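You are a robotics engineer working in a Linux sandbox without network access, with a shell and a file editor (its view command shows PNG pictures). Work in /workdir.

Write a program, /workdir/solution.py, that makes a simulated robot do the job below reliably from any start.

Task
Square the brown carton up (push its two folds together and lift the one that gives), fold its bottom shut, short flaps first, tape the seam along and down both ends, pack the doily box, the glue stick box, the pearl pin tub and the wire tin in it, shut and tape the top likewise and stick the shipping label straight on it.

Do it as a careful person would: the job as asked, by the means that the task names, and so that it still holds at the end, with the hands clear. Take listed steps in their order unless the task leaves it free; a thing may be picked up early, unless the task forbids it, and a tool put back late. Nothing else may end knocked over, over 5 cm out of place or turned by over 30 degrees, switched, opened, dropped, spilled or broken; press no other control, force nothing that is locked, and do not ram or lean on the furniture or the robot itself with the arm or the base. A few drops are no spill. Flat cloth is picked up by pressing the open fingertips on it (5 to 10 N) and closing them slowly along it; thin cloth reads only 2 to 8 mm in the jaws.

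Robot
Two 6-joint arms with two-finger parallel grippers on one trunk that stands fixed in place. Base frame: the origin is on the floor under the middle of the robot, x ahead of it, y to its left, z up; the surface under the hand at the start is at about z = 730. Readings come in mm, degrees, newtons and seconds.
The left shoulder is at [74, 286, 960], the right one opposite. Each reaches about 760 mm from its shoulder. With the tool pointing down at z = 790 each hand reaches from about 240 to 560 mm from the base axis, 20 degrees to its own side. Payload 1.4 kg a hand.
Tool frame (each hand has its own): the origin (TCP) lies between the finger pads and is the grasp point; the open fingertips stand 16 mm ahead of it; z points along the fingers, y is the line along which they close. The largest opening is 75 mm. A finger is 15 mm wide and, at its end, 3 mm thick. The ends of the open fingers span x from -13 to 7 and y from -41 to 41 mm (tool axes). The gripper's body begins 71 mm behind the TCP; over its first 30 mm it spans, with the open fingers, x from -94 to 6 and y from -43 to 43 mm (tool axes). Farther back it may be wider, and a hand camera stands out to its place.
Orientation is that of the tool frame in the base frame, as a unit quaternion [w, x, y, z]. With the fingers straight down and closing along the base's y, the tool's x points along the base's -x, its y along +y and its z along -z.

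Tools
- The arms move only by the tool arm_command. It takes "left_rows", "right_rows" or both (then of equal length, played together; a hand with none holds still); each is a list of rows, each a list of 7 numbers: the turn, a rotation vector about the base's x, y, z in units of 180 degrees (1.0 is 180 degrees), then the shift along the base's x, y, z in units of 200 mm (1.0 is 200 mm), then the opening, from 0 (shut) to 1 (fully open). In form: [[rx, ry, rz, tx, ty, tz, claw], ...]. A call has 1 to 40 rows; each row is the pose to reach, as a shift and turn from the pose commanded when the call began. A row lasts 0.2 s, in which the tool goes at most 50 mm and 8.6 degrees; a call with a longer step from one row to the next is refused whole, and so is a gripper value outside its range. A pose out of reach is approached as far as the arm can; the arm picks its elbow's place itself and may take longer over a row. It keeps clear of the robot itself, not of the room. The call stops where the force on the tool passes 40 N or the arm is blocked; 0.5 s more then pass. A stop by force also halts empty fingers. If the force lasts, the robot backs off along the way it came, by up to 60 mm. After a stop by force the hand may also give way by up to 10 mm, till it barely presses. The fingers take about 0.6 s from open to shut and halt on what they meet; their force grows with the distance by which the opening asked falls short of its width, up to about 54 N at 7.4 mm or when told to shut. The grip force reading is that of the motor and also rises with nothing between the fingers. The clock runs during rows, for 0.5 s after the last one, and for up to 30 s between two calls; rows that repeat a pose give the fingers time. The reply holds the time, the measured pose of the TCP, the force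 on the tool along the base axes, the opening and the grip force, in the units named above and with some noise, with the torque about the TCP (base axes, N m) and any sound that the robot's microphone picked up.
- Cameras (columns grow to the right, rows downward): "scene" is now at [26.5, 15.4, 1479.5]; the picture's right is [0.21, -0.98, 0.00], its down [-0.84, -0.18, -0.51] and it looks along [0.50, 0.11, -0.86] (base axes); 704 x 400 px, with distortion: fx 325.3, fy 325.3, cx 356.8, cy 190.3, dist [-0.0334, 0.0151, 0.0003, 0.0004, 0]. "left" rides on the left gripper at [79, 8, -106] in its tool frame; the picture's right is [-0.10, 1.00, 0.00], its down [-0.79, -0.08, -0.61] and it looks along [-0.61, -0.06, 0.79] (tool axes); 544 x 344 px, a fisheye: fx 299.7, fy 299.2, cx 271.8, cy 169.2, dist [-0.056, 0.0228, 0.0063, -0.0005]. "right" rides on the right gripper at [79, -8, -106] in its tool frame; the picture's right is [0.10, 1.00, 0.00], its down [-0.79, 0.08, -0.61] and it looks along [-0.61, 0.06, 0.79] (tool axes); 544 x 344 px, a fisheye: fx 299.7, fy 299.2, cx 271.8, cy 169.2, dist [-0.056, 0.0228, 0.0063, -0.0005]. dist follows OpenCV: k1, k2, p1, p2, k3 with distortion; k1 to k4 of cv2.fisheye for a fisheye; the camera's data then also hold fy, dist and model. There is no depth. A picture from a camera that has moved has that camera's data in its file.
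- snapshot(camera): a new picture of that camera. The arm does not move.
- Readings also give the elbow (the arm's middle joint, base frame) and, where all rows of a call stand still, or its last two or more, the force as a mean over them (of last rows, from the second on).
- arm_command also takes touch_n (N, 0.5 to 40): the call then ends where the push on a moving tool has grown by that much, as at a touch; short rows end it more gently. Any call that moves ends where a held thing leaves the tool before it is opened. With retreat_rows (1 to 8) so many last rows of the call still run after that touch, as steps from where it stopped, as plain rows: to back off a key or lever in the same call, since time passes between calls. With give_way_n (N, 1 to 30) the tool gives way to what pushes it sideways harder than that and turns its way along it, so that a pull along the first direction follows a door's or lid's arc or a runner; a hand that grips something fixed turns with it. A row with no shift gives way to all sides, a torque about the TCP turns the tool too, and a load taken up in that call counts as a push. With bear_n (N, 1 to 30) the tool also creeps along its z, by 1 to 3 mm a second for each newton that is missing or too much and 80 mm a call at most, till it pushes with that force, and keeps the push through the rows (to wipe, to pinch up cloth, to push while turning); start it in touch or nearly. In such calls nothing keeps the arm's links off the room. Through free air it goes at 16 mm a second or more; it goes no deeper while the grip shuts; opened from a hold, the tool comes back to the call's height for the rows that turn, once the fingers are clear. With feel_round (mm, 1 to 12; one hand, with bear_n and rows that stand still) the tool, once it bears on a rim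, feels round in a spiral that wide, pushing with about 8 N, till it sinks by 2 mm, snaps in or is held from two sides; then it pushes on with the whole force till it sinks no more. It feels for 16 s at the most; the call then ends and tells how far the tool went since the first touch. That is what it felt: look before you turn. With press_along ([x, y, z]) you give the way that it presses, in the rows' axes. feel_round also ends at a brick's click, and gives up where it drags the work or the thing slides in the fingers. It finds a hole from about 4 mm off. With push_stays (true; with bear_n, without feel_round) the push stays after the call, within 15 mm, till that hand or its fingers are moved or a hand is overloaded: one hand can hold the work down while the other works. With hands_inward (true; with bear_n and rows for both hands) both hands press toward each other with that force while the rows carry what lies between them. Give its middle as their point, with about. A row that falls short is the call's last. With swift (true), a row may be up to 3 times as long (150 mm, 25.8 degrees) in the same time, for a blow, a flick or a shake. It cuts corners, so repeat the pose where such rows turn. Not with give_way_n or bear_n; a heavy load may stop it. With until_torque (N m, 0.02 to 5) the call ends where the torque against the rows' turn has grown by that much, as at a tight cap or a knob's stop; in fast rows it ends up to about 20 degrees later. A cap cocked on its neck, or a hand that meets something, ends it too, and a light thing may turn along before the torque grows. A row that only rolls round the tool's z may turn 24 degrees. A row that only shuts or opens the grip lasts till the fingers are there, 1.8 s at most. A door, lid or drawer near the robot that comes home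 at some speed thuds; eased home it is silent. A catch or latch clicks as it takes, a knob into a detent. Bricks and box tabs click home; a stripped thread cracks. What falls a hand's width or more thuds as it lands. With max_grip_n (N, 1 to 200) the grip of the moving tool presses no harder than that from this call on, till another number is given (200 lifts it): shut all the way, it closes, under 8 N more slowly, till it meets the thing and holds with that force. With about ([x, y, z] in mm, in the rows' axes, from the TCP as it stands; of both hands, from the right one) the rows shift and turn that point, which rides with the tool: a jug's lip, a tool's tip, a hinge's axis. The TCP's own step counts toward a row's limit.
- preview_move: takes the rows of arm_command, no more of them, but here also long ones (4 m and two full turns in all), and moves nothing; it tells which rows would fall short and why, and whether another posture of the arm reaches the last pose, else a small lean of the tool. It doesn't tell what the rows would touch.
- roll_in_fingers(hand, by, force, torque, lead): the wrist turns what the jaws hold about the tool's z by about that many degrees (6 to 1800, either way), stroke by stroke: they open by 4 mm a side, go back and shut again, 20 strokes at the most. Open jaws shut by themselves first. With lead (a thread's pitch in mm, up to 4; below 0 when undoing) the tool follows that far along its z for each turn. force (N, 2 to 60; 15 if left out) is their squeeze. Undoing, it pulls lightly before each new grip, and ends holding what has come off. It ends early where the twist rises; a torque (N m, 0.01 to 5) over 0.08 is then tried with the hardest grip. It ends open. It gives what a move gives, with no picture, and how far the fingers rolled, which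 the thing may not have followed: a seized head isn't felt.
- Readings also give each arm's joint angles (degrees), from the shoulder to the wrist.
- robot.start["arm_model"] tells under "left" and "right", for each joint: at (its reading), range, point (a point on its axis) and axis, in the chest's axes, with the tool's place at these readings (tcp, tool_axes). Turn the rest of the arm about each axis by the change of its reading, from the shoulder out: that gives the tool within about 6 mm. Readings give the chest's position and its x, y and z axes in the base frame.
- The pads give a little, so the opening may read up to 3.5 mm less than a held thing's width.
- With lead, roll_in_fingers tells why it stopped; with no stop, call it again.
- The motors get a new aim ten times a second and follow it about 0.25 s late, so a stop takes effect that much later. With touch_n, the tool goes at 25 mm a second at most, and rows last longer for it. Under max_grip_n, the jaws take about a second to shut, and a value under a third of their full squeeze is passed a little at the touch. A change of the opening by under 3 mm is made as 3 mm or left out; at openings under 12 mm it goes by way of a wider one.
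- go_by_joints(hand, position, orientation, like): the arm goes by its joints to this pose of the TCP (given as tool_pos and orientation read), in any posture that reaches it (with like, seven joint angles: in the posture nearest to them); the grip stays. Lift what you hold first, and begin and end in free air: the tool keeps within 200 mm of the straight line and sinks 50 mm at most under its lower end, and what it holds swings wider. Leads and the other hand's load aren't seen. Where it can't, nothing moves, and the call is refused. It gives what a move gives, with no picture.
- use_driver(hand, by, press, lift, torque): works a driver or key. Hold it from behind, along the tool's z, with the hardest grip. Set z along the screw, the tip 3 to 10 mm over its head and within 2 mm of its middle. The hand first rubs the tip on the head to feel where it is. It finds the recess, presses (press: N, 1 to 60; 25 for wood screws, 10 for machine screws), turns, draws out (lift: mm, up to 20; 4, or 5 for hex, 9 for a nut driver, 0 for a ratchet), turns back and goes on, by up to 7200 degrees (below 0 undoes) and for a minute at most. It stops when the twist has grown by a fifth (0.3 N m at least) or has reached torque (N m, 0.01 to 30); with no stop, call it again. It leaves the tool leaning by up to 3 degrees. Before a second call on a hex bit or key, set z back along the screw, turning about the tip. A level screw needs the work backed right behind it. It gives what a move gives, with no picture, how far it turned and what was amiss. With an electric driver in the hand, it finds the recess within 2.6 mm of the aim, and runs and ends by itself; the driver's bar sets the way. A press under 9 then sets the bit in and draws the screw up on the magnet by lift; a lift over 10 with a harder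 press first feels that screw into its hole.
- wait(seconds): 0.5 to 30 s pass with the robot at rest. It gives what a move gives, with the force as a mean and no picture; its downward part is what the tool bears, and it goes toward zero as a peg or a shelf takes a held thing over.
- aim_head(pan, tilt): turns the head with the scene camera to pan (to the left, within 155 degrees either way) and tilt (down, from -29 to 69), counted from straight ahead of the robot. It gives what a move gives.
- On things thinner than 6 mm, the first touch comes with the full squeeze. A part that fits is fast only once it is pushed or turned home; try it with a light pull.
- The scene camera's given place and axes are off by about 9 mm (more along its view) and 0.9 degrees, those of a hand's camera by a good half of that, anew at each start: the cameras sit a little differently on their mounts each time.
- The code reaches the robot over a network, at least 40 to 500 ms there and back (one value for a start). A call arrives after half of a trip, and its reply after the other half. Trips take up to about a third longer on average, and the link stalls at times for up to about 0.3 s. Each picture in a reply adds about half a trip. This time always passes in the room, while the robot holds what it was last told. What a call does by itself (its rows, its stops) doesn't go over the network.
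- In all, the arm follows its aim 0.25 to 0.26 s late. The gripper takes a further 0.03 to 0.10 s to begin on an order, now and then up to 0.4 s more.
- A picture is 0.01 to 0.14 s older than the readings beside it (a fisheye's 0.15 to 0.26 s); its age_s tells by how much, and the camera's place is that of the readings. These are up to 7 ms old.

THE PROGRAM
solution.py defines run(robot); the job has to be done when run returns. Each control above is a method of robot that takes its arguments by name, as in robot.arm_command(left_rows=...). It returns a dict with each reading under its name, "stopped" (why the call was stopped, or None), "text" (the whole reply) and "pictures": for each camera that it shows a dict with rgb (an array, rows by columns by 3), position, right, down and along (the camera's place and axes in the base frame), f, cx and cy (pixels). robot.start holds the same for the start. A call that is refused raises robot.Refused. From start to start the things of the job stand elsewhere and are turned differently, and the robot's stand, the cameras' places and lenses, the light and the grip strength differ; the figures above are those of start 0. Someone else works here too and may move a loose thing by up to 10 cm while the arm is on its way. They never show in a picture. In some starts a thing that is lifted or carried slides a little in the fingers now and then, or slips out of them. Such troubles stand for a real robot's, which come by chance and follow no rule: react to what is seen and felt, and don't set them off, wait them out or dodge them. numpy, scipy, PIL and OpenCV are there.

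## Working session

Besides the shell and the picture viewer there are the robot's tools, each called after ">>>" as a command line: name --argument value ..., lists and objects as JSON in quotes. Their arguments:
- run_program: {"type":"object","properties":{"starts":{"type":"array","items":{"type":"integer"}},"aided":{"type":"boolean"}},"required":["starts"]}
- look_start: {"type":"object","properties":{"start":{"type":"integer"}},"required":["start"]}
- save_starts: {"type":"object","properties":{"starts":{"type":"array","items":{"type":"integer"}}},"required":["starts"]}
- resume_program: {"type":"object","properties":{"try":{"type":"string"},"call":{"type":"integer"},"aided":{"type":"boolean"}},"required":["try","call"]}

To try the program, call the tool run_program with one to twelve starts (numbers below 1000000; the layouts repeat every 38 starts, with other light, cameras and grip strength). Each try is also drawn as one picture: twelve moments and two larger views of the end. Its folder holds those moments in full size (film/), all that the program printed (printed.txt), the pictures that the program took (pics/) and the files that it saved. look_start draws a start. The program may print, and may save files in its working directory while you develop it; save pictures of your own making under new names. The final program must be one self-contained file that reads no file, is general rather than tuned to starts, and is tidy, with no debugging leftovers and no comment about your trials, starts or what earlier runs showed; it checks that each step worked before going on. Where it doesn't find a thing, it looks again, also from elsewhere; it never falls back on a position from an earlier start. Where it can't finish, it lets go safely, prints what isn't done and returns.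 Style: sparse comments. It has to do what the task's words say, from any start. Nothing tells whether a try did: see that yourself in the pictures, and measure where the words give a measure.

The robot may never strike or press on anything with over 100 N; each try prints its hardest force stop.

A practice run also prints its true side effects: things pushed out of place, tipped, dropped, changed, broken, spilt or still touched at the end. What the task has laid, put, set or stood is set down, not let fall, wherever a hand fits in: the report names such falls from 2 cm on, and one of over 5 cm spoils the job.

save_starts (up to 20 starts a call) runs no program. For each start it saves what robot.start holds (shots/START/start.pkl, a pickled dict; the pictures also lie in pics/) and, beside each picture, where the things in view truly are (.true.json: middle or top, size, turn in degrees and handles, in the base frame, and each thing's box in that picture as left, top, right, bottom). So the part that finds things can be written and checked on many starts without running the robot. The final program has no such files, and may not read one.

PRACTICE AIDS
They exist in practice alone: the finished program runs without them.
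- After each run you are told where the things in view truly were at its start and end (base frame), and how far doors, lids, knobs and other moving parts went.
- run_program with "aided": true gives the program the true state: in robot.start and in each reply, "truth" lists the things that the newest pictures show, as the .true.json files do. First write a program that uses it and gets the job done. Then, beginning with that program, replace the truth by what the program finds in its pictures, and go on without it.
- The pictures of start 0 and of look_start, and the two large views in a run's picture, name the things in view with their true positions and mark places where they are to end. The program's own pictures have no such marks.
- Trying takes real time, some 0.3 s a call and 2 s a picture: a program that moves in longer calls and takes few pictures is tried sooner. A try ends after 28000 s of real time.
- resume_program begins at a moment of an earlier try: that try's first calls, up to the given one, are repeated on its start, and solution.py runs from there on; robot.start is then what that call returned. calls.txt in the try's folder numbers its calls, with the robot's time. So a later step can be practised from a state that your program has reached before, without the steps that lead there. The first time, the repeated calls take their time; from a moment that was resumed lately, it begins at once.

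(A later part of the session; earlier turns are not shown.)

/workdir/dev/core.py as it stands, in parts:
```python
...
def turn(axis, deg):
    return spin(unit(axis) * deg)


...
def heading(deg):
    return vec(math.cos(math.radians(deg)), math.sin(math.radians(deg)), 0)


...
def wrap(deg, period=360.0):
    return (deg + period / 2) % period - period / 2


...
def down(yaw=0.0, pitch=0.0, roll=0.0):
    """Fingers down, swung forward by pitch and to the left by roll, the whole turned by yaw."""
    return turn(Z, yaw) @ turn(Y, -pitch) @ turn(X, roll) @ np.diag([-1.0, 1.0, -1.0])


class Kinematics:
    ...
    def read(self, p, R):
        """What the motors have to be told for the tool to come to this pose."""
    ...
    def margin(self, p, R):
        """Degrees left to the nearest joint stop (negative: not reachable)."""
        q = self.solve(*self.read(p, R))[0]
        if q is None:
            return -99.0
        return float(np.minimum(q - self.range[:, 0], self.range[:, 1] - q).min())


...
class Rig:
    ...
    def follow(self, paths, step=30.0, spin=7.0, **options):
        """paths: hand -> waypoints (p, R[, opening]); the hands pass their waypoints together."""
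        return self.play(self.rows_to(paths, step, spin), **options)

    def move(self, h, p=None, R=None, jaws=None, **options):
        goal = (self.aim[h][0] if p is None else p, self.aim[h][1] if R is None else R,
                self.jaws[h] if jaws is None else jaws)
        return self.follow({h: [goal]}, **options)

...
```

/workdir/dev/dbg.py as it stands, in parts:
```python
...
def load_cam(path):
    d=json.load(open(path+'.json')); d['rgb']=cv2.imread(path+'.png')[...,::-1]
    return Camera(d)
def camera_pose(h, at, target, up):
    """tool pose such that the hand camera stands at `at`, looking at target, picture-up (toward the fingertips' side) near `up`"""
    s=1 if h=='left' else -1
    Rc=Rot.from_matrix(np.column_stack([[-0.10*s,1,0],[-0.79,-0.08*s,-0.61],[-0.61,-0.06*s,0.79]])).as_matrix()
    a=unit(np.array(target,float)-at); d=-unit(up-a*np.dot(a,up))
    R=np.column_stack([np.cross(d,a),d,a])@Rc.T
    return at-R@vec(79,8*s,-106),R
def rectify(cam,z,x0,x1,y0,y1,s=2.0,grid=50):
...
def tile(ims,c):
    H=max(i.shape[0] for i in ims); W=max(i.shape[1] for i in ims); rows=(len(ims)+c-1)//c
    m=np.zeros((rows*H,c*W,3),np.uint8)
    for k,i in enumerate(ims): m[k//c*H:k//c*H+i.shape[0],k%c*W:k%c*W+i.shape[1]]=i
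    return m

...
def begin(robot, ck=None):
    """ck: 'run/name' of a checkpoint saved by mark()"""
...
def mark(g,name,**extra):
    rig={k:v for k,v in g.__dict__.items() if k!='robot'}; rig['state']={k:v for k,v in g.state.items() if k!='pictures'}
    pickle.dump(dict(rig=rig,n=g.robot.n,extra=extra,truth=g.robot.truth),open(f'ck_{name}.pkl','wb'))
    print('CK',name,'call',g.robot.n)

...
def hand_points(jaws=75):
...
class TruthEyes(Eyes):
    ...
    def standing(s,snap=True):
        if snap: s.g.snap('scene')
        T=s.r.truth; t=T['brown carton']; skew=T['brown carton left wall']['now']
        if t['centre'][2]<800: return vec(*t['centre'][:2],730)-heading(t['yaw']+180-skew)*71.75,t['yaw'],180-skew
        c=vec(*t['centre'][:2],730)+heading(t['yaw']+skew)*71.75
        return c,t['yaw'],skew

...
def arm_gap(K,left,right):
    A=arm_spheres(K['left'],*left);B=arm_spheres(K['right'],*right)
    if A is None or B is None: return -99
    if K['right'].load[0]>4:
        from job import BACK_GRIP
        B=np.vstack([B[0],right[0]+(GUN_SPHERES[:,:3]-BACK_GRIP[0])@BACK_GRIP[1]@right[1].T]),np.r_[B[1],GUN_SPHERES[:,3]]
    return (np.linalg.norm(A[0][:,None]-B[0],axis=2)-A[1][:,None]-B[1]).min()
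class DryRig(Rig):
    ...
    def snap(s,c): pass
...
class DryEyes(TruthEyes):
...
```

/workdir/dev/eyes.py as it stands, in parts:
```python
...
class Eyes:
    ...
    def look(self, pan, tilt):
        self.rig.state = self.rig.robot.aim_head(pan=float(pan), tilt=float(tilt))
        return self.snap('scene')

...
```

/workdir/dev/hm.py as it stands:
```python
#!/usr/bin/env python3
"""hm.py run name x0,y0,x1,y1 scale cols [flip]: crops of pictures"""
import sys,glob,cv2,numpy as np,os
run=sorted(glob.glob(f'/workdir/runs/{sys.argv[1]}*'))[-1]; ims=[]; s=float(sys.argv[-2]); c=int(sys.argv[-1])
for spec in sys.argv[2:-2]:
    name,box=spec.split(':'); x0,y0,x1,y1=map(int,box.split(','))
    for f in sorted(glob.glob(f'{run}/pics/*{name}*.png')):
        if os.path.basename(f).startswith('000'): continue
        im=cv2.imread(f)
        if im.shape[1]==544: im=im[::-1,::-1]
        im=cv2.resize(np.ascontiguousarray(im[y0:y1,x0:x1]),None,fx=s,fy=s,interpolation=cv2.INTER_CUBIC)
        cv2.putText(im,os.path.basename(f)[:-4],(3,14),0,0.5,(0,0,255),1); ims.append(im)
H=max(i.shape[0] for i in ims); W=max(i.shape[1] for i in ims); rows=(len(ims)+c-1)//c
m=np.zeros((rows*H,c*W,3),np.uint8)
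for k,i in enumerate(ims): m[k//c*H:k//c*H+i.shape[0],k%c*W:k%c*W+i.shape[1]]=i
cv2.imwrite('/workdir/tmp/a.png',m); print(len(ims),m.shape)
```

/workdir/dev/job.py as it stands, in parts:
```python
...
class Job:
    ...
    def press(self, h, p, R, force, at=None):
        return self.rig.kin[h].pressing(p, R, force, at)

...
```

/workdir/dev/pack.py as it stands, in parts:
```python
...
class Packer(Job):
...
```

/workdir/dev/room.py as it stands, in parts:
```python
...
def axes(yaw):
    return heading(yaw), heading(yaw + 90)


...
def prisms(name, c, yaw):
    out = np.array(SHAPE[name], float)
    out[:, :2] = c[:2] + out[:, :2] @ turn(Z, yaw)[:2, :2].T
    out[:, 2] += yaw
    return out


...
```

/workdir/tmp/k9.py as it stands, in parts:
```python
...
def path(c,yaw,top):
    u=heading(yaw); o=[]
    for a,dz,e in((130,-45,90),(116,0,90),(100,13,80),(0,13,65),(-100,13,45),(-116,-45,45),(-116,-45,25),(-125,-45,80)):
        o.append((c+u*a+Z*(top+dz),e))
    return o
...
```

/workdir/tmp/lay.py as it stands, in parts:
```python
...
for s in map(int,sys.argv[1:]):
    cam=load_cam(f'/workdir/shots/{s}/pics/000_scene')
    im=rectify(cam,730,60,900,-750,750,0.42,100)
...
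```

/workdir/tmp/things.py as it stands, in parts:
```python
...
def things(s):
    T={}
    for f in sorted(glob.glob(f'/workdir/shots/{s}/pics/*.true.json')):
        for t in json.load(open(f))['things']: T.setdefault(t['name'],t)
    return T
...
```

View /workdir/start0/pics/000_scene.png

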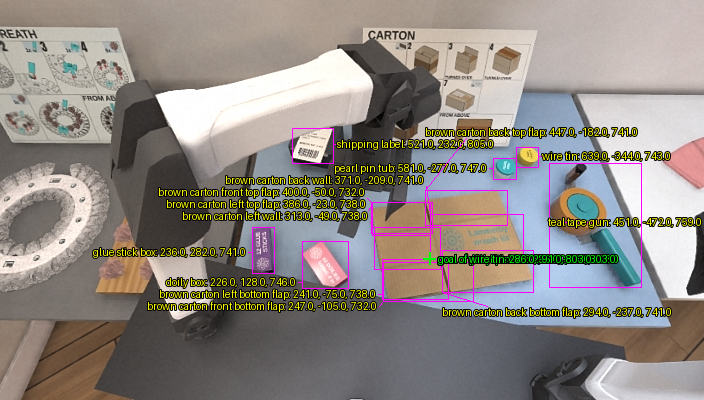

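```bash
cd /workdir && ls runs/076*/ runs/076*/pics runs/076*/film; cat runs/076*/printed.txt | tail -30; python3 dev/hm.py 076 left:0,0,544,344 1 3
```

```text
runs/076_start2/:
calls.txt
ck_label.pkl
ck_pinched.pkl
film
film.png
pics
printed.txt
solution.py

runs/076_start2/film:
00_743s.png
01_743s.png
02_743s.png
03_745s.png
04_756s.png
05_756s.png
06_759s.png
07_759s.png
08_763s.png
09_766s.png
10_766s.png
11_767s.png

runs/076_start2/pics:
504_scene.json
504_scene.png
506_scene.json
506_scene.png
509_left.json
509_left.png
512_left.json
512_left.png
515_left.json
515_left.png
516_scene.json
516_scene.png
519_left.json
519_left.png
520_scene.json
520_scene.png
523_left.json
523_left.png
524_scene.json
524_scene.png
527_left.json
527_left.png
528_scene.json
528_scene.png
  #441 aim_ {'pan': 25.0, 'tilt': 58.0}   
  #443 arm_  L [453.7 273.5 823.3] F[-0.5 -1.3  1.5] o26.8 g0.0   
  #444 wait {'seconds': 0.5}   
  #446 arm_  L [489.8 303.9 805.6] F[-1.2  0.2  1.1] o26.8 g0.0   
[ 0.6 -5.1 -1.6]
  #447 wait {'seconds': 0.5}   
  #449 arm_ {'max_grip_n': 200} L [491.8 304.6 813. ] F[-1.2 -2.3  4.6] o0.2 g55.8   
  #450 wait {'seconds': 0.5}   
   label [540.0, 331.0, 813.0] -91.0 0 [805.0, 821.0] [76.0, 114.0, 0.0]
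CK pinched call 452
  #453 arm_  L [472.  305.1 814.7] F[ 0.2  0.4 -1.7] o0.2 g56.2   
  #454 wait {'seconds': 0.5}   
   label [520.0, 333.0, 812.0] -92.0 15 [803.0, 821.0] [76.0, 114.0, 0.0]
  #457 arm_  L [431.6 306.7 833.2] F[ 1.9 -1.1 -1.4] o0.2 g55.9   
  #458 wait {'seconds': 0.5}   
   label [479.0, 333.0, 822.0] -90.0 15 [805.0, 840.0] [76.0, 114.0, 0.0]
  #461 arm_  L [422.5 248.7 884.8] F[ 1.2  0.8 -1.3] o0.2 g56.5   
  #462 wait {'seconds': 0.5}   
   label [461.0, 267.0, 849.0] -84.0 40 [810.0, 888.0] [76.0, 114.0, 0.0]
CK label call 464
6 (688, 1632, 3)
```

View /workdir/tmp/a.png

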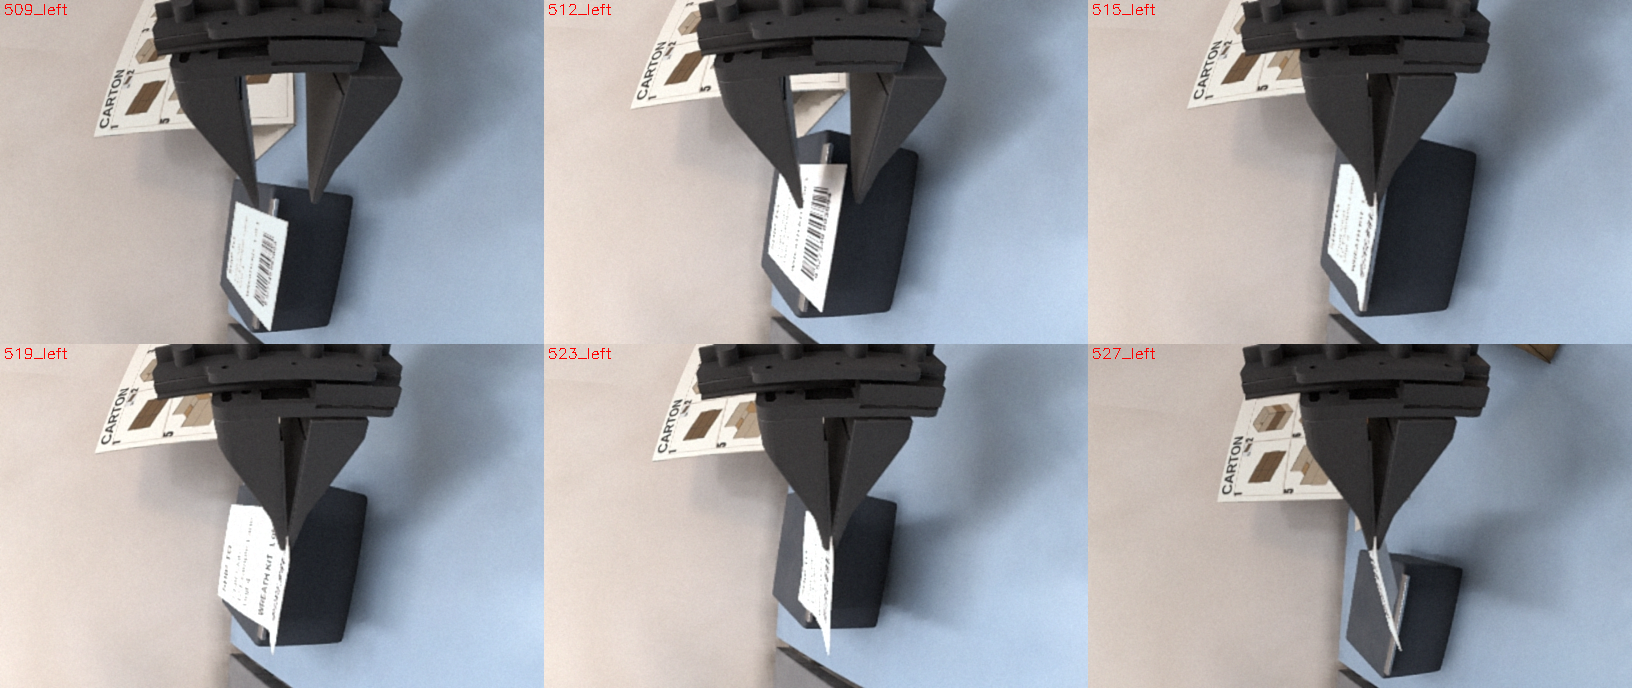

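```bash
cd /workdir && cat > solution.py <<'E'
import sys; sys.path.insert(0,'/workdir/dev'); sys.path.insert(0,'/workdir/tmp')
from dbg import *
from pack import *
def side(way,pitch,s=1): return down(way,pitch)@turn(Z,90*s)
def run(robot):
    robot,g,ex=begin(robot,'076/label'); robot.quiet=0; robot.strict=True
    e=TruthEyes(g); j=Packer(g,e); j.mark=lambda n: mark(g,n)
    try:
        e.look(0,60); c,yaw,sk=e.standing(); print(c,yaw,sk); u,v=axes(yaw)
        def lab():
            g.snap('right'); g.snap('scene')
            t=robot.truth[LABEL]; d=vec(*t['centre'])-c; print('   label u,v,z',d@u,d@v,d[2],'yaw',wrap(t['yaw']+90-yaw,180),t['tilt'],t.get('foot_top_z'),t['size'])
        L=c-u*5-v*26+Z*94.5; R=side(yaw+40,64); tip=L-u*45-v*15+Z*4; p=tip-R[:,2]*13
        pr,Rr=camera_pose('right',c-v*170+u*170+Z*170,L+Z*20,Z)
        best=max([(g.kin['right'].margin(*camera_pose('right',c+heading(a)*r+Z*z,L+Z*20,-Z)),a,r,z) for a in range(-140,-80,10) for r in (230,260) for z in (150,180,210)])
        print(best); pr,Rr=camera_pose('right',c+heading(best[1])*best[2]+Z*best[3],L+Z*20,-Z)
        g.move('right',pr,Rr,75)
        g.follow({'left':[(g.aim['left'][0]+Z*50,g.aim['left'][1]),(p+Z*115+u*20,R)]},step=20,carrying=True); lab(); mark(g,'over')
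        for up,fw in ((80,20),(60,14),(40,8),(20,2),(3,0)):
            g.move('left',p+Z*up+u*fw,R,step=8); lab()
        mark(g,'laid')
    except Halt: g.snap('scene')
E
```

```text
(no output)
```

>>> resume_program --try "runs/076_start2" --call 464 --aided true

```text
start 2: the program ran to its end; ended at 776 s after 6 calls; force stops 1, the hardest at 40 N; side effects: kit label is still touched; picture: runs/077_start2/film.png
truly, at the start (base frame, mm): brown carton middle [386.0, 0.0, 732.0], turned -88.0 degrees; doily box middle [496.0, 194.0, 746.0], turned -64.0 degrees; brown carton inside top [347.0, -1.0, 803.0], turned -88.0 degrees; glue stick box middle [346.0, 247.0, 741.0], turned -36.0 degrees; pearl pin tub middle [630.0, -142.0, 747.0], turned 127.0 degrees; wire tin middle [788.0, -315.0, 743.0], turned 159.0 degrees; shipping label middle [539.0, 330.0, 805.0], turned -91.0 degrees; doily ruffle middle [202.0, 558.0, 769.0], turned -16.0 degrees; doily ruffle middle [285.0, 574.0, 769.0], turned 31.0 degrees; doily ruffle middle [186.0, 643.0, 769.0], turned -157.0 degrees; doily ruffle middle [268.0, 659.0, 769.0], turned -110.0 degrees; ribbon bow middle [390.0, 595.0, 762.0], turned 101.0 degrees; teal tape gun middle [497.0, -400.0, 759.0], turned 16.0 degrees; pick board middle [277.0, 617.0, 743.0], turned -79.0 degrees; doily ruffle middle [351.0, 675.0, 769.0], turned -63.0 degrees; brown carton right bottom flap middle [315.0, -173.0, 734.0], turned to -0.0 degrees (shut 90.0, open 0.0)
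truly, at the end (base frame, mm): brown carton middle [477.0, 3.0, 777.0], turned -46.0 degrees; shipping label middle [422.0, 10.0, 906.0], turned -115.0 degrees; brown carton left top flap middle [382.0, -2.0, 819.0], turned to 89.9 degrees (shut 90.0, open 0.0); brown carton back wall middle [378.0, -102.0, 777.0], turned to 92.5 degrees (shut 90.0, open 0.0); brown carton back top flap middle [404.0, -77.0, 823.0], turned to 90.2 degrees (shut 90.0, open 0.0); brown carton front top flap middle [451.0, -22.0, 823.0], turned to 90.3 degrees (shut 90.0, open 0.0); brown carton left wall middle [356.0, 23.0, 777.0], turned to 87.5 degrees (shut 90.0, open 0.0); brown carton right top flap middle [473.0, -98.0, 819.0], turned to 90.8 degrees (shut 90.0, open 0.0); brown carton right wall middle [499.0, -123.0, 777.0], turned to 87.5 degrees (shut 90.0, open 0.0); teal tape gun middle [458.0, -372.0, 759.0], turned 63.0 degrees; label feeder middle [565.0, 330.0, 767.0], turned -91.0 degrees; leaflet middle [793.0, 18.0, 863.0], turned -73.0 degrees
truly, parts that move: brown carton right bottom flap turns from 90 (shut) to 0 (open) degrees: -0 at the start, -0 to -0 on the way, -0 at the end; brown carton back wall turns from 90 (shut) to 0 (open) degrees: 92.5 at the start, 92.5 to 92.5 on the way, 92.5 at the end; brown carton back top flap turns from 90 (shut) to 0 (open) degrees: 90.2 at the start, 90.2 to 90.2 on the way, 90.2 at the end; brown carton right top flap turns from 90 (shut) to 0 (open) degrees: 90.8 at the start, 90.8 to 90.8 on the way, 90.8 at the end; brown carton right wall turns from 90 (shut) to 0 (open) degrees: 87.5 at the start, 87.5 to 87.5 on the way, 87.5 at the end; brown carton left wall turns from 90 (shut) to 0 (open) degrees: 87.5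 at the start, 87.5 to 87.5 on the way, 87.5 at the end; brown carton left top flap turns from 90 (shut) to 0 (open) degrees: 89.9 at the start, 89.9 to 89.9 on the way, 89.9 at the end; brown carton front top flap turns from 90 (shut) to 0 (open) degrees: 90.3 at the start, 90.3 to 90.3 on the way, 90.3 at the end
  #465 aim_ {'pan': 0.0, 'tilt': 60.0}   
[427.6 -49.  730. ] -46.0 92.5
(53.937409179785504, -120, 230, 210)
  #468 arm_  R [ 360.9 -139.3  884.6] F[-1.8  0.   1. ] o75.0 g0.0   
  #469 arm_  L [384.2  14.2 945.2] F[-0.1  2.  -0.3] o0.2 g56.4  stopped in row 19 (left hand): the force on the tool passed its limit at 40 N (the readings are from after the stop) (hand on the other arm); the commanded pose is now the measured one {'stops so far': '1, the hardest at 40 N'}
```

View /workdir/runs/077_start2/film.png

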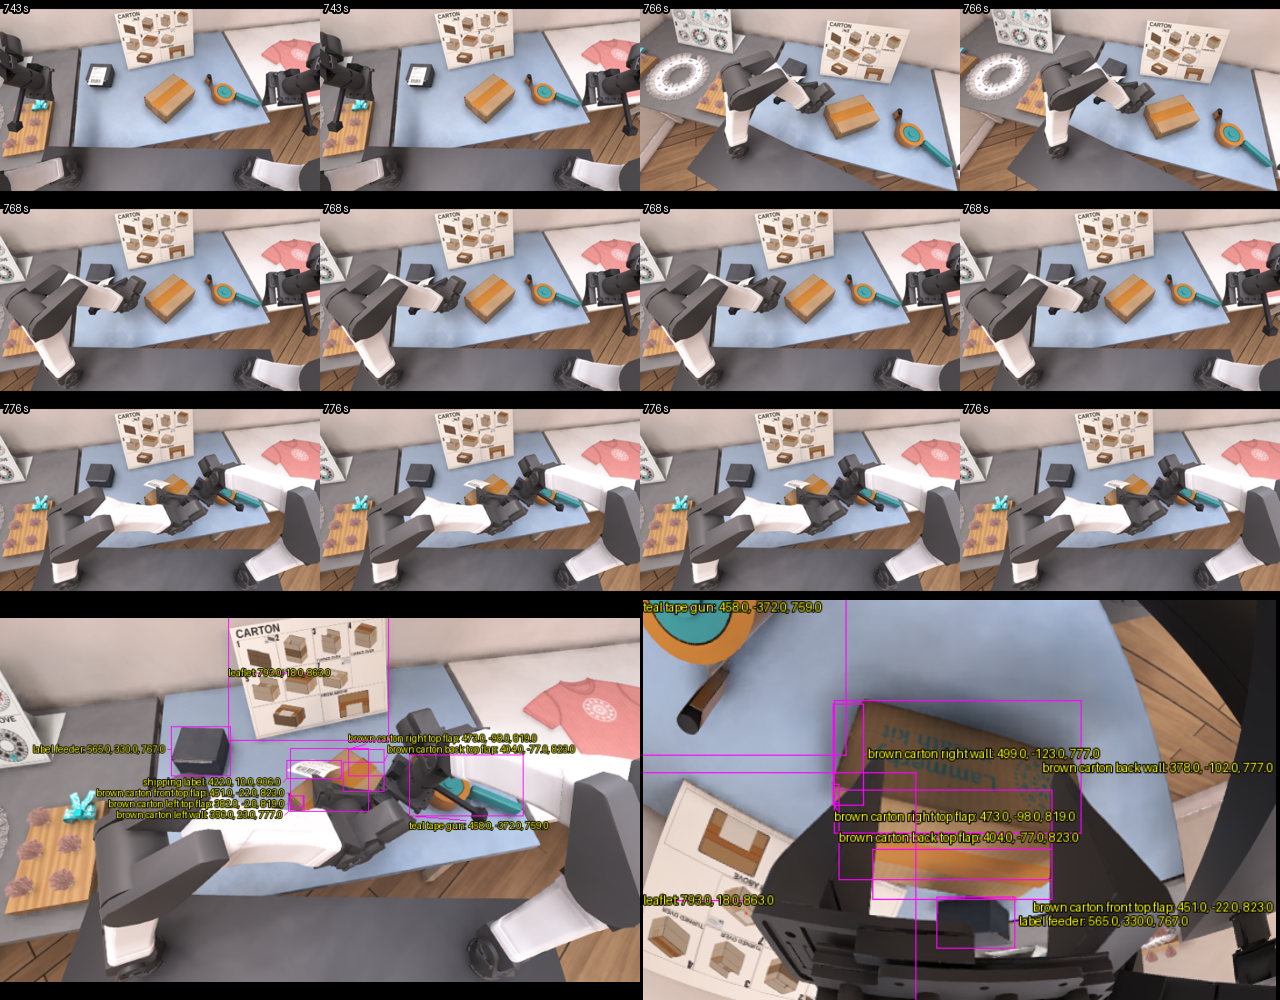

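```bash
cd /workdir && python3 - <<'E'
import re
s=open('solution.py').read()
a=s.index("        pr,Rr=camera_pose('right',c-v*170"); b=s.index("        g.move('right',pr,Rr,75)")
s=s[:a]+'''        cand=[]
        for a in range(-130,-40,10):
            for r in (230,260,290,320):
                for z in (150,180,210):
                    for up in (Z,-Z):
                        pr,Rr=camera_pose('right',c+heading(a)*r+Z*z,L+Z*10,up)
                        m=g.kin['right'].margin(pr,Rr)
                        if m>8 and min(arm_gap(g.kin,(p+Z*k+u*20,R,0),(pr,Rr,75)) for k in (0,60,115))>40 and (pr+hand_points()@Rr.T)[:,2].min()>810: cand.append((-r-z/2+abs(a+46)/2,a,r,z,pr,Rr))
        best=max(cand,key=lambda k:k[0]); print(best[:4]); pr,Rr=best[4:]
'''+s[b:]
open('solution.py','w').write(s)
E
```

```text
(no output)
```

>>> resume_program --try "runs/076_start2" --call 464 --aided true

```text
start 2: the program ran to its end; ended at 793 s after 28 calls; force stops 0; side effects: kit label is still touched; picture: runs/078_start2/film.png
truly, at the start (base frame, mm): brown carton middle [386.0, 0.0, 732.0], turned -88.0 degrees; doily box middle [496.0, 194.0, 746.0], turned -64.0 degrees; brown carton inside top [347.0, -1.0, 803.0], turned -88.0 degrees; glue stick box middle [346.0, 247.0, 741.0], turned -36.0 degrees; pearl pin tub middle [630.0, -142.0, 747.0], turned 127.0 degrees; wire tin middle [788.0, -315.0, 743.0], turned 159.0 degrees; shipping label middle [539.0, 330.0, 805.0], turned -91.0 degrees; doily ruffle middle [202.0, 558.0, 769.0], turned -16.0 degrees; doily ruffle middle [285.0, 574.0, 769.0], turned 31.0 degrees; doily ruffle middle [186.0, 643.0, 769.0], turned -157.0 degrees; doily ruffle middle [268.0, 659.0,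 769.0], turned -110.0 degrees; ribbon bow middle [390.0, 595.0, 762.0], turned 101.0 degrees; teal tape gun middle [497.0, -400.0, 759.0], turned 16.0 degrees; pick board middle [277.0, 617.0, 743.0], turned -79.0 degrees; doily ruffle middle [351.0, 675.0, 769.0], turned -63.0 degrees; brown carton right bottom flap middle [315.0, -173.0, 734.0], turned to -0.0 degrees (shut 90.0, open 0.0)
truly, at the end (base frame, mm): brown carton middle [477.0, 3.0, 777.0], turned -46.0 degrees; shipping label middle [417.0, -67.0, 833.0], turned -137.0 degrees; brown carton left top flap middle [383.0, -1.0, 819.0], turned to 89.9 degrees (shut 90.0, open 0.0); brown carton back top flap middle [404.0, -77.0, 823.0], turned to 90.1 degrees (shut 90.0, open 0.0); brown carton right top flap middle [473.0, -98.0, 819.0], turned to 90.8 degrees (shut 90.0, open 0.0); brown carton back wall middle [379.0, -102.0, 777.0], turned to 92.5 degrees (shut 90.0, open 0.0); brown carton left wall middle [357.0, 23.0, 777.0], turned to 87.5 degrees (shut 90.0, open 0.0); brown carton front top flap middle [452.0, -22.0, 823.0], turned to 90.2 degrees (shut 90.0, open 0.0); brown carton right wall middle [499.0, -123.0, 777.0], turned to 87.5 degrees (shut 90.0, open 0.0); brown carton left bottom flap middle [383.0, -1.0, 735.0], turned to 89.7 degrees (shut 90.0, open 0.0); teal tape gun middle [458.0, -372.0, 759.0], turned 63.0 degrees; leaflet middle [793.0, 18.0, 863.0], turned -73.0 degrees; label feeder middle [565.0, 330.0, 767.0], turned -91.0 degrees
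truly, parts that move: brown carton right bottom flap turns from 90 (shut) to 0 (open) degrees: -0 at the start, -0 to -0 on the way, -0 at the end; brown carton left wall turns from 90 (shut) to 0 (open) degrees: 87.5 at the start, 87.5 to 87.5 on the way, 87.5 at the end; brown carton left top flap turns from 90 (shut) to 0 (open) degrees: 89.9 at the start, 89.9 to 89.9 on the way, 89.9 at the end; brown carton front top flap turns from 90 (shut) to 0 (open) degrees: 90.3 at the start, 90.2 to 90.3 on the way, 90.2 at the end; brown carton left bottom flap turns from 90 (shut) to 0 (open) degrees: 89.7 at the start, 89.7 to 89.7 on the way, 89.7 at the end; brown carton back top flap turns from 90 (shut) to 0 (open) degrees: 90.2 at the start, 90.1 to 90.2 on the way, 90.1 at the end; brown carton right top flap turns from 90 (shut) to 0 (open) degrees: 90.8 at the start, 90.8 to 90.8 on the way, 90.8 at the end; brown carton back bottom flap turns from 90 (shut) to 0 (open) degrees: 90 at the start, 90 to 90 on the way, 90 at the end
  #465 aim_ {'pan': 0.0, 'tilt': 60.0}   
[427.6 -49.  730. ] -46.0 92.5
(-288.0, -80, 230, 150)
  #468 arm_  R [ 428.2 -151.2  855. ] F[-1.8  0.4  1.1] o75.0 g0.0   
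  #469 arm_  L [382.8 -56.  942.8] F[-1.2  2.9 -0.4] o0.2 g56.4   
  #470 wait {'seconds': 0.5}   
   label u,v,z 14.89601015710536 -29.135322869917534 178.0 yaw 6.0 40 [869.0, 948.0] [76.0, 114.0, 0.0]
CK over call 472
  #473 arm_  L [383.4 -56.  910.7] F[-0.2  0.7  1.5] o0.2 g56.3   
  #474 wait {'seconds': 0.5}   
   label u,v,z 15.615349957444012 -29.82998124037653 146.0 yaw 6.0 40 [837.0, 915.0] [76.0, 114.0, 0.0]
  #477 arm_  L [380.2 -51.2 890.5] F[-0.6  1.8  1.6] o0.2 g56.2   
  #478 wait {'seconds': 0.5}   
   label u,v,z 11.993969525871103 -24.942691217283894 130.0 yaw 5.0 34 [825.0, 895.0] [76.0, 114.0, 0.0]
  #481 arm_  L [375.7 -46.2 869.8] F[-0.6 -0.4 -0.8] o0.2 g56.2   
  #482 wait {'seconds': 0.5}   
   label u,v,z 8.397270524177847 -21.46939936498891 119.0 yaw 2.0 23 [825.0, 873.0] [76.0, 114.0, 0.0]
  #485 arm_  L [371.9 -41.2 850.2] F[-0.1  0.7  1.3] o0.2 g56.1   
  #486 wait {'seconds': 0.5}   
   label u,v,z 5.544592752702897 -20.104764053950568 109.0 yaw 0.0 12 [825.0, 854.0] [76.0, 114.0, 0.0]
  #489 arm_  L [371.1 -40.8 837.7] F[-1.4  1.3  4.6] o0.2 g55.9   
  #490 wait {'seconds': 0.5}   
   label u,v,z 5.544592752702897 -20.104764053950568 103.0 yaw -1.0 0 [825.0, 842.0] [76.0, 114.0, 0.0]
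CK laid call 492
```

```bash
cd /workdir && python3 dev/hm.py 078 right:0,0,544,344 1 3
```

```text
6 (688, 1632, 3)
```

View /workdir/tmp/a.png

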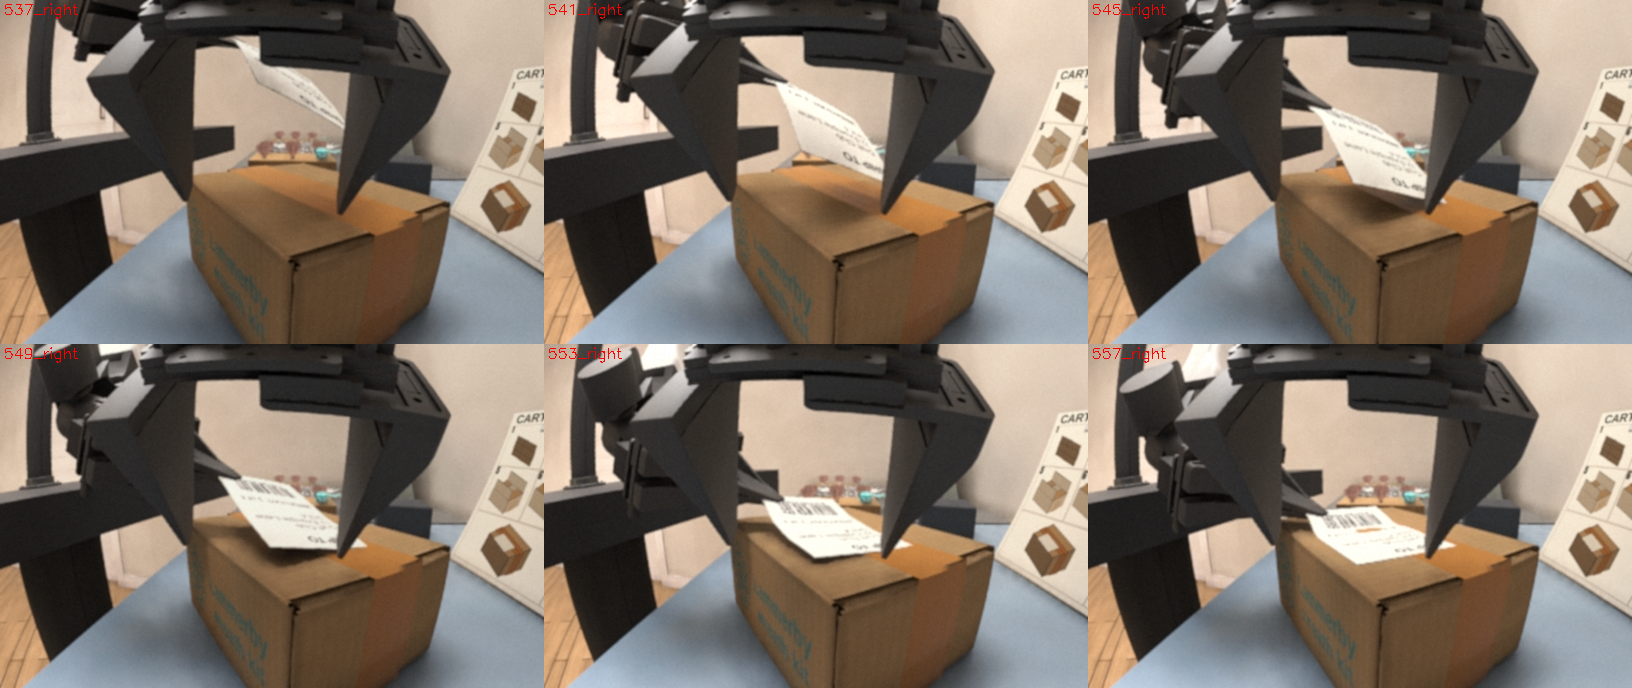

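```bash
cd /workdir && cat > solution.py <<'E'
import sys; sys.path.insert(0,'/workdir/dev'); sys.path.insert(0,'/workdir/tmp')
from dbg import *
from pack import *
def side(way,pitch,s=1): return down(way,pitch)@turn(Z,90*s)
def run(robot):
    robot,g,ex=begin(robot,'078/laid'); robot.quiet=0; robot.strict=True
    e=TruthEyes(g); j=Packer(g,e); j.mark=lambda n: mark(g,n)
    try:
        c,yaw=vec(427.6,-49,730),-46; u,v=axes(yaw)
        def lab(*cams):
            for k in cams: g.snap(k)
            t=robot.truth[LABEL]; d=vec(*t['centre'])-c; print('   label u,v,z',vec(d@u,d@v,d[2]),'yaw',wrap(t['yaw']+90-yaw,180),t['tilt'],t.get('foot_top_z'),t['size'])
        L=c+u*2-v*22+Z*94.5; R=side(yaw+40,64); d=heading(yaw+40)
        Rr=down(yaw+90,20,15)
        def dab(a,b,up,f=0): 
            tip=L+u*a+v*b+Z*up
            return *j.press('right',tip-Rr[:,2]*16,Rr,-Z*f,tip),0
        print(arm_gap(g.kin,(*g.aim['left'],0),dab(30,0,0)),g.kin['right'].margin(*dab(30,0,0)[:2]))
        g.follow({'right':[(g.aim['right'][0]+Z*50+u*20,g.aim['right'][1]),dab(50,0,70),dab(30,0,25)]})
        g.follow({'right':[dab(30,0,3,5)]},step=6); lab('scene','left')
        p=g.aim['left'][0]
        g.follow({'left':[(p+Z*5,R,12)]*2}); lab('scene','left')
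        g.follow({'left':[(p+Z*6-d*15,R,12)]},step=5); lab('scene','left')
        g.follow({'left':[(p+Z*8-d*40,R,12)]},step=5); lab('scene','left')
        g.follow({'left':[(p+Z*50-d*70,R,40)]},step=15); lab('scene','left')
        g.follow({'right':[dab(30,0,40)]},step=10);lab('scene','left')
        mark(g,'free')
    except Halt: g.snap('scene')
E
```

```text
(no output)
```

>>> resume_program --try "runs/078_start2" --call 492 --aided true

```text
start 2: the program ran to its end; ended at 815 s after 25 calls; force stops 0; side effects: none; picture: runs/079_start2/film.png
truly, at the start (base frame, mm): brown carton middle [386.0, 0.0, 732.0], turned -88.0 degrees; doily box middle [496.0, 194.0, 746.0], turned -64.0 degrees; brown carton inside top [347.0, -1.0, 803.0], turned -88.0 degrees; glue stick box middle [346.0, 247.0, 741.0], turned -36.0 degrees; pearl pin tub middle [630.0, -142.0, 747.0], turned 127.0 degrees; wire tin middle [788.0, -315.0, 743.0], turned 159.0 degrees; shipping label middle [539.0, 330.0, 805.0], turned -91.0 degrees; doily ruffle middle [202.0, 558.0, 769.0], turned -16.0 degrees; doily ruffle middle [285.0, 574.0, 769.0], turned 31.0 degrees; doily ruffle middle [186.0, 643.0, 769.0], turned -157.0 degrees; doily ruffle middle [268.0, 659.0, 769.0], turned -110.0 degrees; ribbon bow middle [390.0, 595.0, 762.0], turned 101.0 degrees; teal tape gun middle [497.0, -400.0, 759.0], turned 16.0 degrees; pick board middle [277.0, 617.0, 743.0], turned -79.0 degrees; doily ruffle middle [351.0, 675.0, 769.0], turned -63.0 degrees; brown carton right bottom flap middle [315.0, -173.0, 734.0], turned to -0.0 degrees (shut 90.0, open 0.0)
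truly, at the end (base frame, mm): brown carton middle [477.0, 3.0, 777.0], turned -46.0 degrees; shipping label middle [416.0, -66.0, 826.0], turned -137.0 degrees; brown carton back top flap middle [404.0, -77.0, 823.0], turned to 90.2 degrees (shut 90.0, open 0.0); brown carton right top flap middle [473.0, -98.0, 819.0], turned to 90.8 degrees (shut 90.0, open 0.0); brown carton front top flap middle [452.0, -22.0, 823.0], turned to 90.1 degrees (shut 90.0, open 0.0); brown carton back wall middle [379.0, -102.0, 777.0], turned to 92.5 degrees (shut 90.0, open 0.0); brown carton left top flap middle [383.0, -1.0, 819.0], turned to 89.8 degrees (shut 90.0, open 0.0); brown carton right wall middle [499.0, -123.0, 777.0], turned to 87.5 degrees (shut 90.0, open 0.0); brown carton left wall middle [357.0, 23.0, 777.0], turned to 87.5 degrees (shut 90.0, open 0.0); teal tape gun middle [458.0, -372.0, 759.0], turned 63.0 degrees; leaflet middle [793.0, 18.0, 863.0], turned -73.0 degrees
truly, parts that move: brown carton right bottom flap turns from 90 (shut) to 0 (open) degrees: -0 at the start, -0 to -0 on the way, -0 at the end; brown carton left wall turns from 90 (shut) to 0 (open) degrees: 87.5 at the start, 87.5 to 87.5 on the way, 87.5 at the end; brown carton left top flap turns from 90 (shut) to 0 (open) degrees: 89.9 at the start, 89.8 to 89.9 on the way, 89.8 at the end; brown carton front top flap turns from 90 (shut) to 0 (open) degrees: 90.3 at the start, 90.1 to 90.3 on the way, 90.1 at the end; brown carton left bottom flap turns from 90 (shut) to 0 (open) degrees: 89.7 at the start, 89.7 to 89.7 on the way, 89.7 at the end; brown carton back top flap turns from 90 (shut) to 0 (open) degrees: 90.2 at the start, 90.1 to 90.2 on the way, 90.2 at the end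; brown carton right top flap turns from 90 (shut) to 0 (open) degrees: 90.8 at the start, 90.8 to 90.8 on the way, 90.8 at the end; brown carton back bottom flap turns from 90 (shut) to 0 (open) degrees: 90 at the start, 90 to 90 on the way, 90 at the end
74.92913607163106 50.64073945576047
  #493 arm_  R [432.9 -89.8 869. ] F[1.9 0.1 0.5] o0.0 g43.0   
  #494 arm_  R [428.9 -93.6 843.9] F[-0.1 -0.1 10.6] o0.0 g42.6   
  #496 wait {'seconds': 0.5}   
   label u,v,z [  5.6 -20.1 103. ] yaw -1.0 0 [825.0, 842.0] [76.0, 114.0, 0.0]
  #498 arm_  L [370.9 -39.8 838.6] F[ 1.2 -0.5 -2. ] o12.2 g0.1   
  #500 wait {'seconds': 0.5}   
   label u,v,z [  4.9 -20.8 100. ] yaw -1.0 0 [825.0, 836.0] [76.0, 114.0, 0.0]
  #502 arm_  L [355.4 -39.6 839.2] F[ 0.9 -1.1 -0.7] o12.2 g0.1   
  #504 wait {'seconds': 0.5}   
   label u,v,z [  4.2 -20.2  97. ] yaw -1.0 0 [825.0, 830.0] [76.0, 114.0, 0.0]
  #506 arm_  L [332.  -35.5 842.6] F[ 1.4 -2.  -1.8] o12.2 g0.1   
  #508 wait {'seconds': 0.5}   
   label u,v,z [  4.2 -20.2  96. ] yaw -1.0 0 [825.0, 828.0] [76.0, 114.0, 0.0]
  #510 arm_  L [301.3 -33.1 884.5] F[ 1.  -1.2  0.9] o39.5 g0.0   
  #512 wait {'seconds': 0.5}   
   label u,v,z [  4.2 -20.2  96. ] yaw -1.0 0 [825.0, 827.0] [76.0, 114.0, 0.0]
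  #514 arm_  R [431.7 -91.3 880.5] F[ 0.8 -1.  -1.3] o0.0 g43.0   
  #516 wait {'seconds': 0.5}   
   label u,v,z [  4.2 -20.2  96. ] yaw -1.0 0 [825.0, 827.0] [76.0, 114.0, 0.0]
CK free call 517
```

```bash
cd /workdir && python3 dev/hm.py 079 left:0,0,544,344 1 3
```

```text
6 (688, 1632, 3)
```

View /workdir/tmp/a.png

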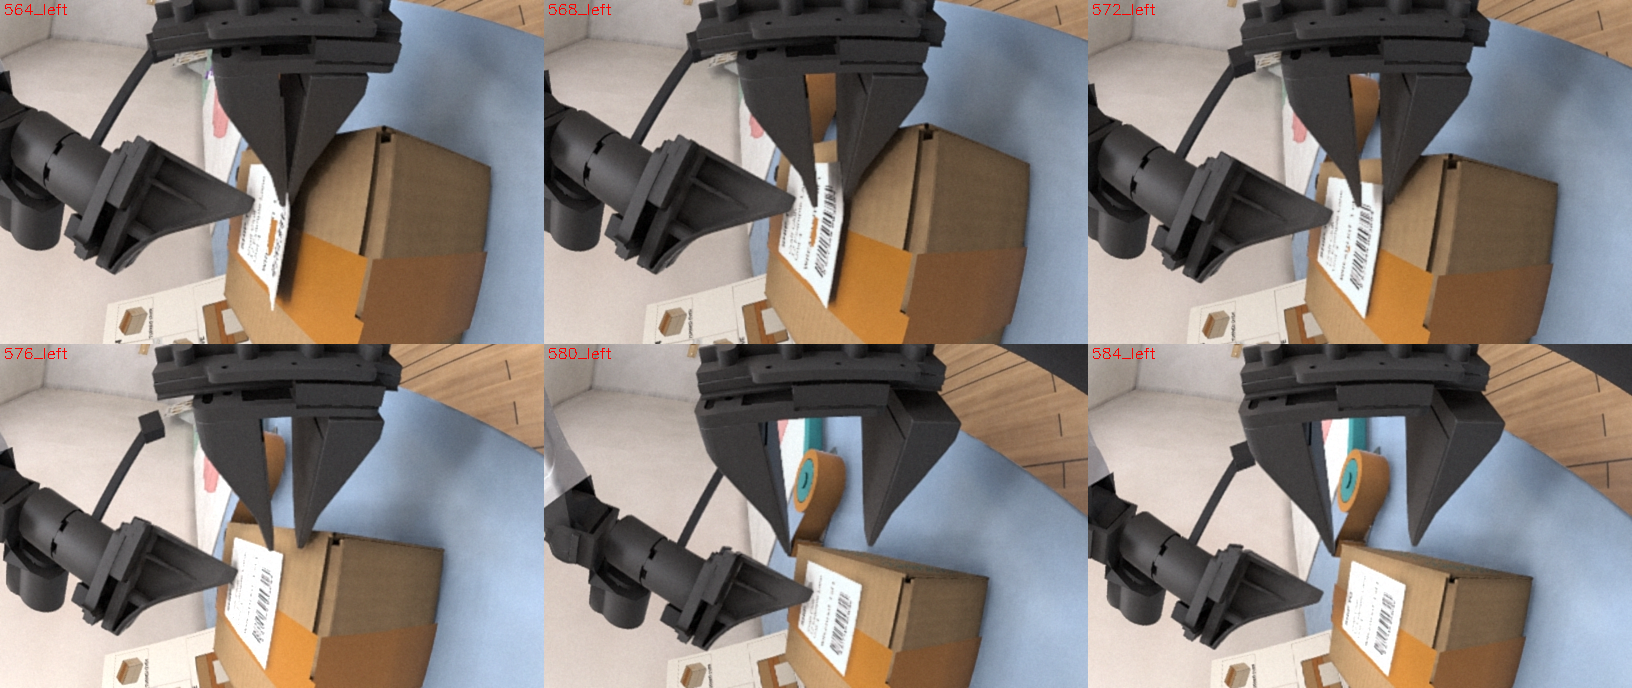

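```bash
cd /workdir && cat tmp/things.py; cat > tmp/plot_all.py <<'E'
import sys; sys.path.insert(0,'/workdir/dev'); sys.path.insert(0,'/workdir/tmp')
from dbg import *
from things import things
ims=[]; S=0.27
def px(P): P=np.atleast_2d(P); return np.column_stack([(560-P[:,1])*S,(900-P[:,0])*S]).round().astype(np.int32)
COL={DOILIES:(150,120,255),GLUE:(160,40,130),TUB:(180,180,0),TIN:(0,200,230),GUN:(0,110,230),LABEL:(30,30,30),FLAT:(90,140,180)}
for s in range(38):
    cam=load_cam(f'shots/{s}/pics/000_scene')
    im=rectify(cam,730,100,900,-680,560,S,0); im=(im*0.6+100).astype(np.uint8)
    T=things(s); e=DryEyes(s); pl=dict(e.places)
    t=T.get('brown carton')
    if t: pl[FLAT]=(vec(*t['centre'][:2],730),t['yaw'])
    for n,(c,y) in pl.items():
        for b in prisms(n,c,y):
            u,v=axes(b[2]); P=[vec(*b[:2],0)+u*a*b[3]/2+v*k*b[4]/2 for a,k in((1,1),(1,-1),(-1,-1),(-1,1))]
            cv2.polylines(im,[px(np.array(P))],True,COL[n],1,cv2.LINE_AA)
    b=prisms(CARTON,vec(400,-50,730),-45)[0]; u,v=axes(b[2]); cv2.polylines(im,[px(np.array([vec(*b[:2],0)+u*a*b[3]/2+v*k*b[4]/2 for a,k in((1,1),(1,-1),(-1,-1),(-1,1))]))],True,(0,0,255),1)
    cv2.putText(im,str(s),(3,14),0,0.5,(0,0,255),1); ims.append(im)
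cv2.imwrite('tmp/a.png',tile(ims[:20],5)); cv2.imwrite('tmp/b.png',tile(ims[20:],5))
E
python3 tmp/plot_all.py
```

```text
import json,glob,numpy as np
def things(s):
    T={}
    for f in sorted(glob.glob(f'/workdir/shots/{s}/pics/*.true.json')):
        for t in json.load(open(f))['things']: T.setdefault(t['name'],t)
    return T
if __name__=='__main__':
  for s in range(38):
    T=things(s); o=f'{s:2d}'
    for n,sh in (('brown carton',0),('pearl pin tub',-300),('wire tin',-300),('doily box',300),('glue stick box',300),('shipping label',300),('teal tape gun',0)):
        t=T.get(n)
        if not t: o+=' |'+' '*(18 if n[0] in 'pw' else 14); continue
        c=t['centre']; o+=f' |{c[0]:4.0f},{c[1]:4.0f}'
        if n[0] not in 'pw': o+=f' {t["yaw"]:4.0f}'
        if sh: o+=f' r{np.hypot(c[0]-60,c[1]-sh):3.0f}'
    print(o)
```

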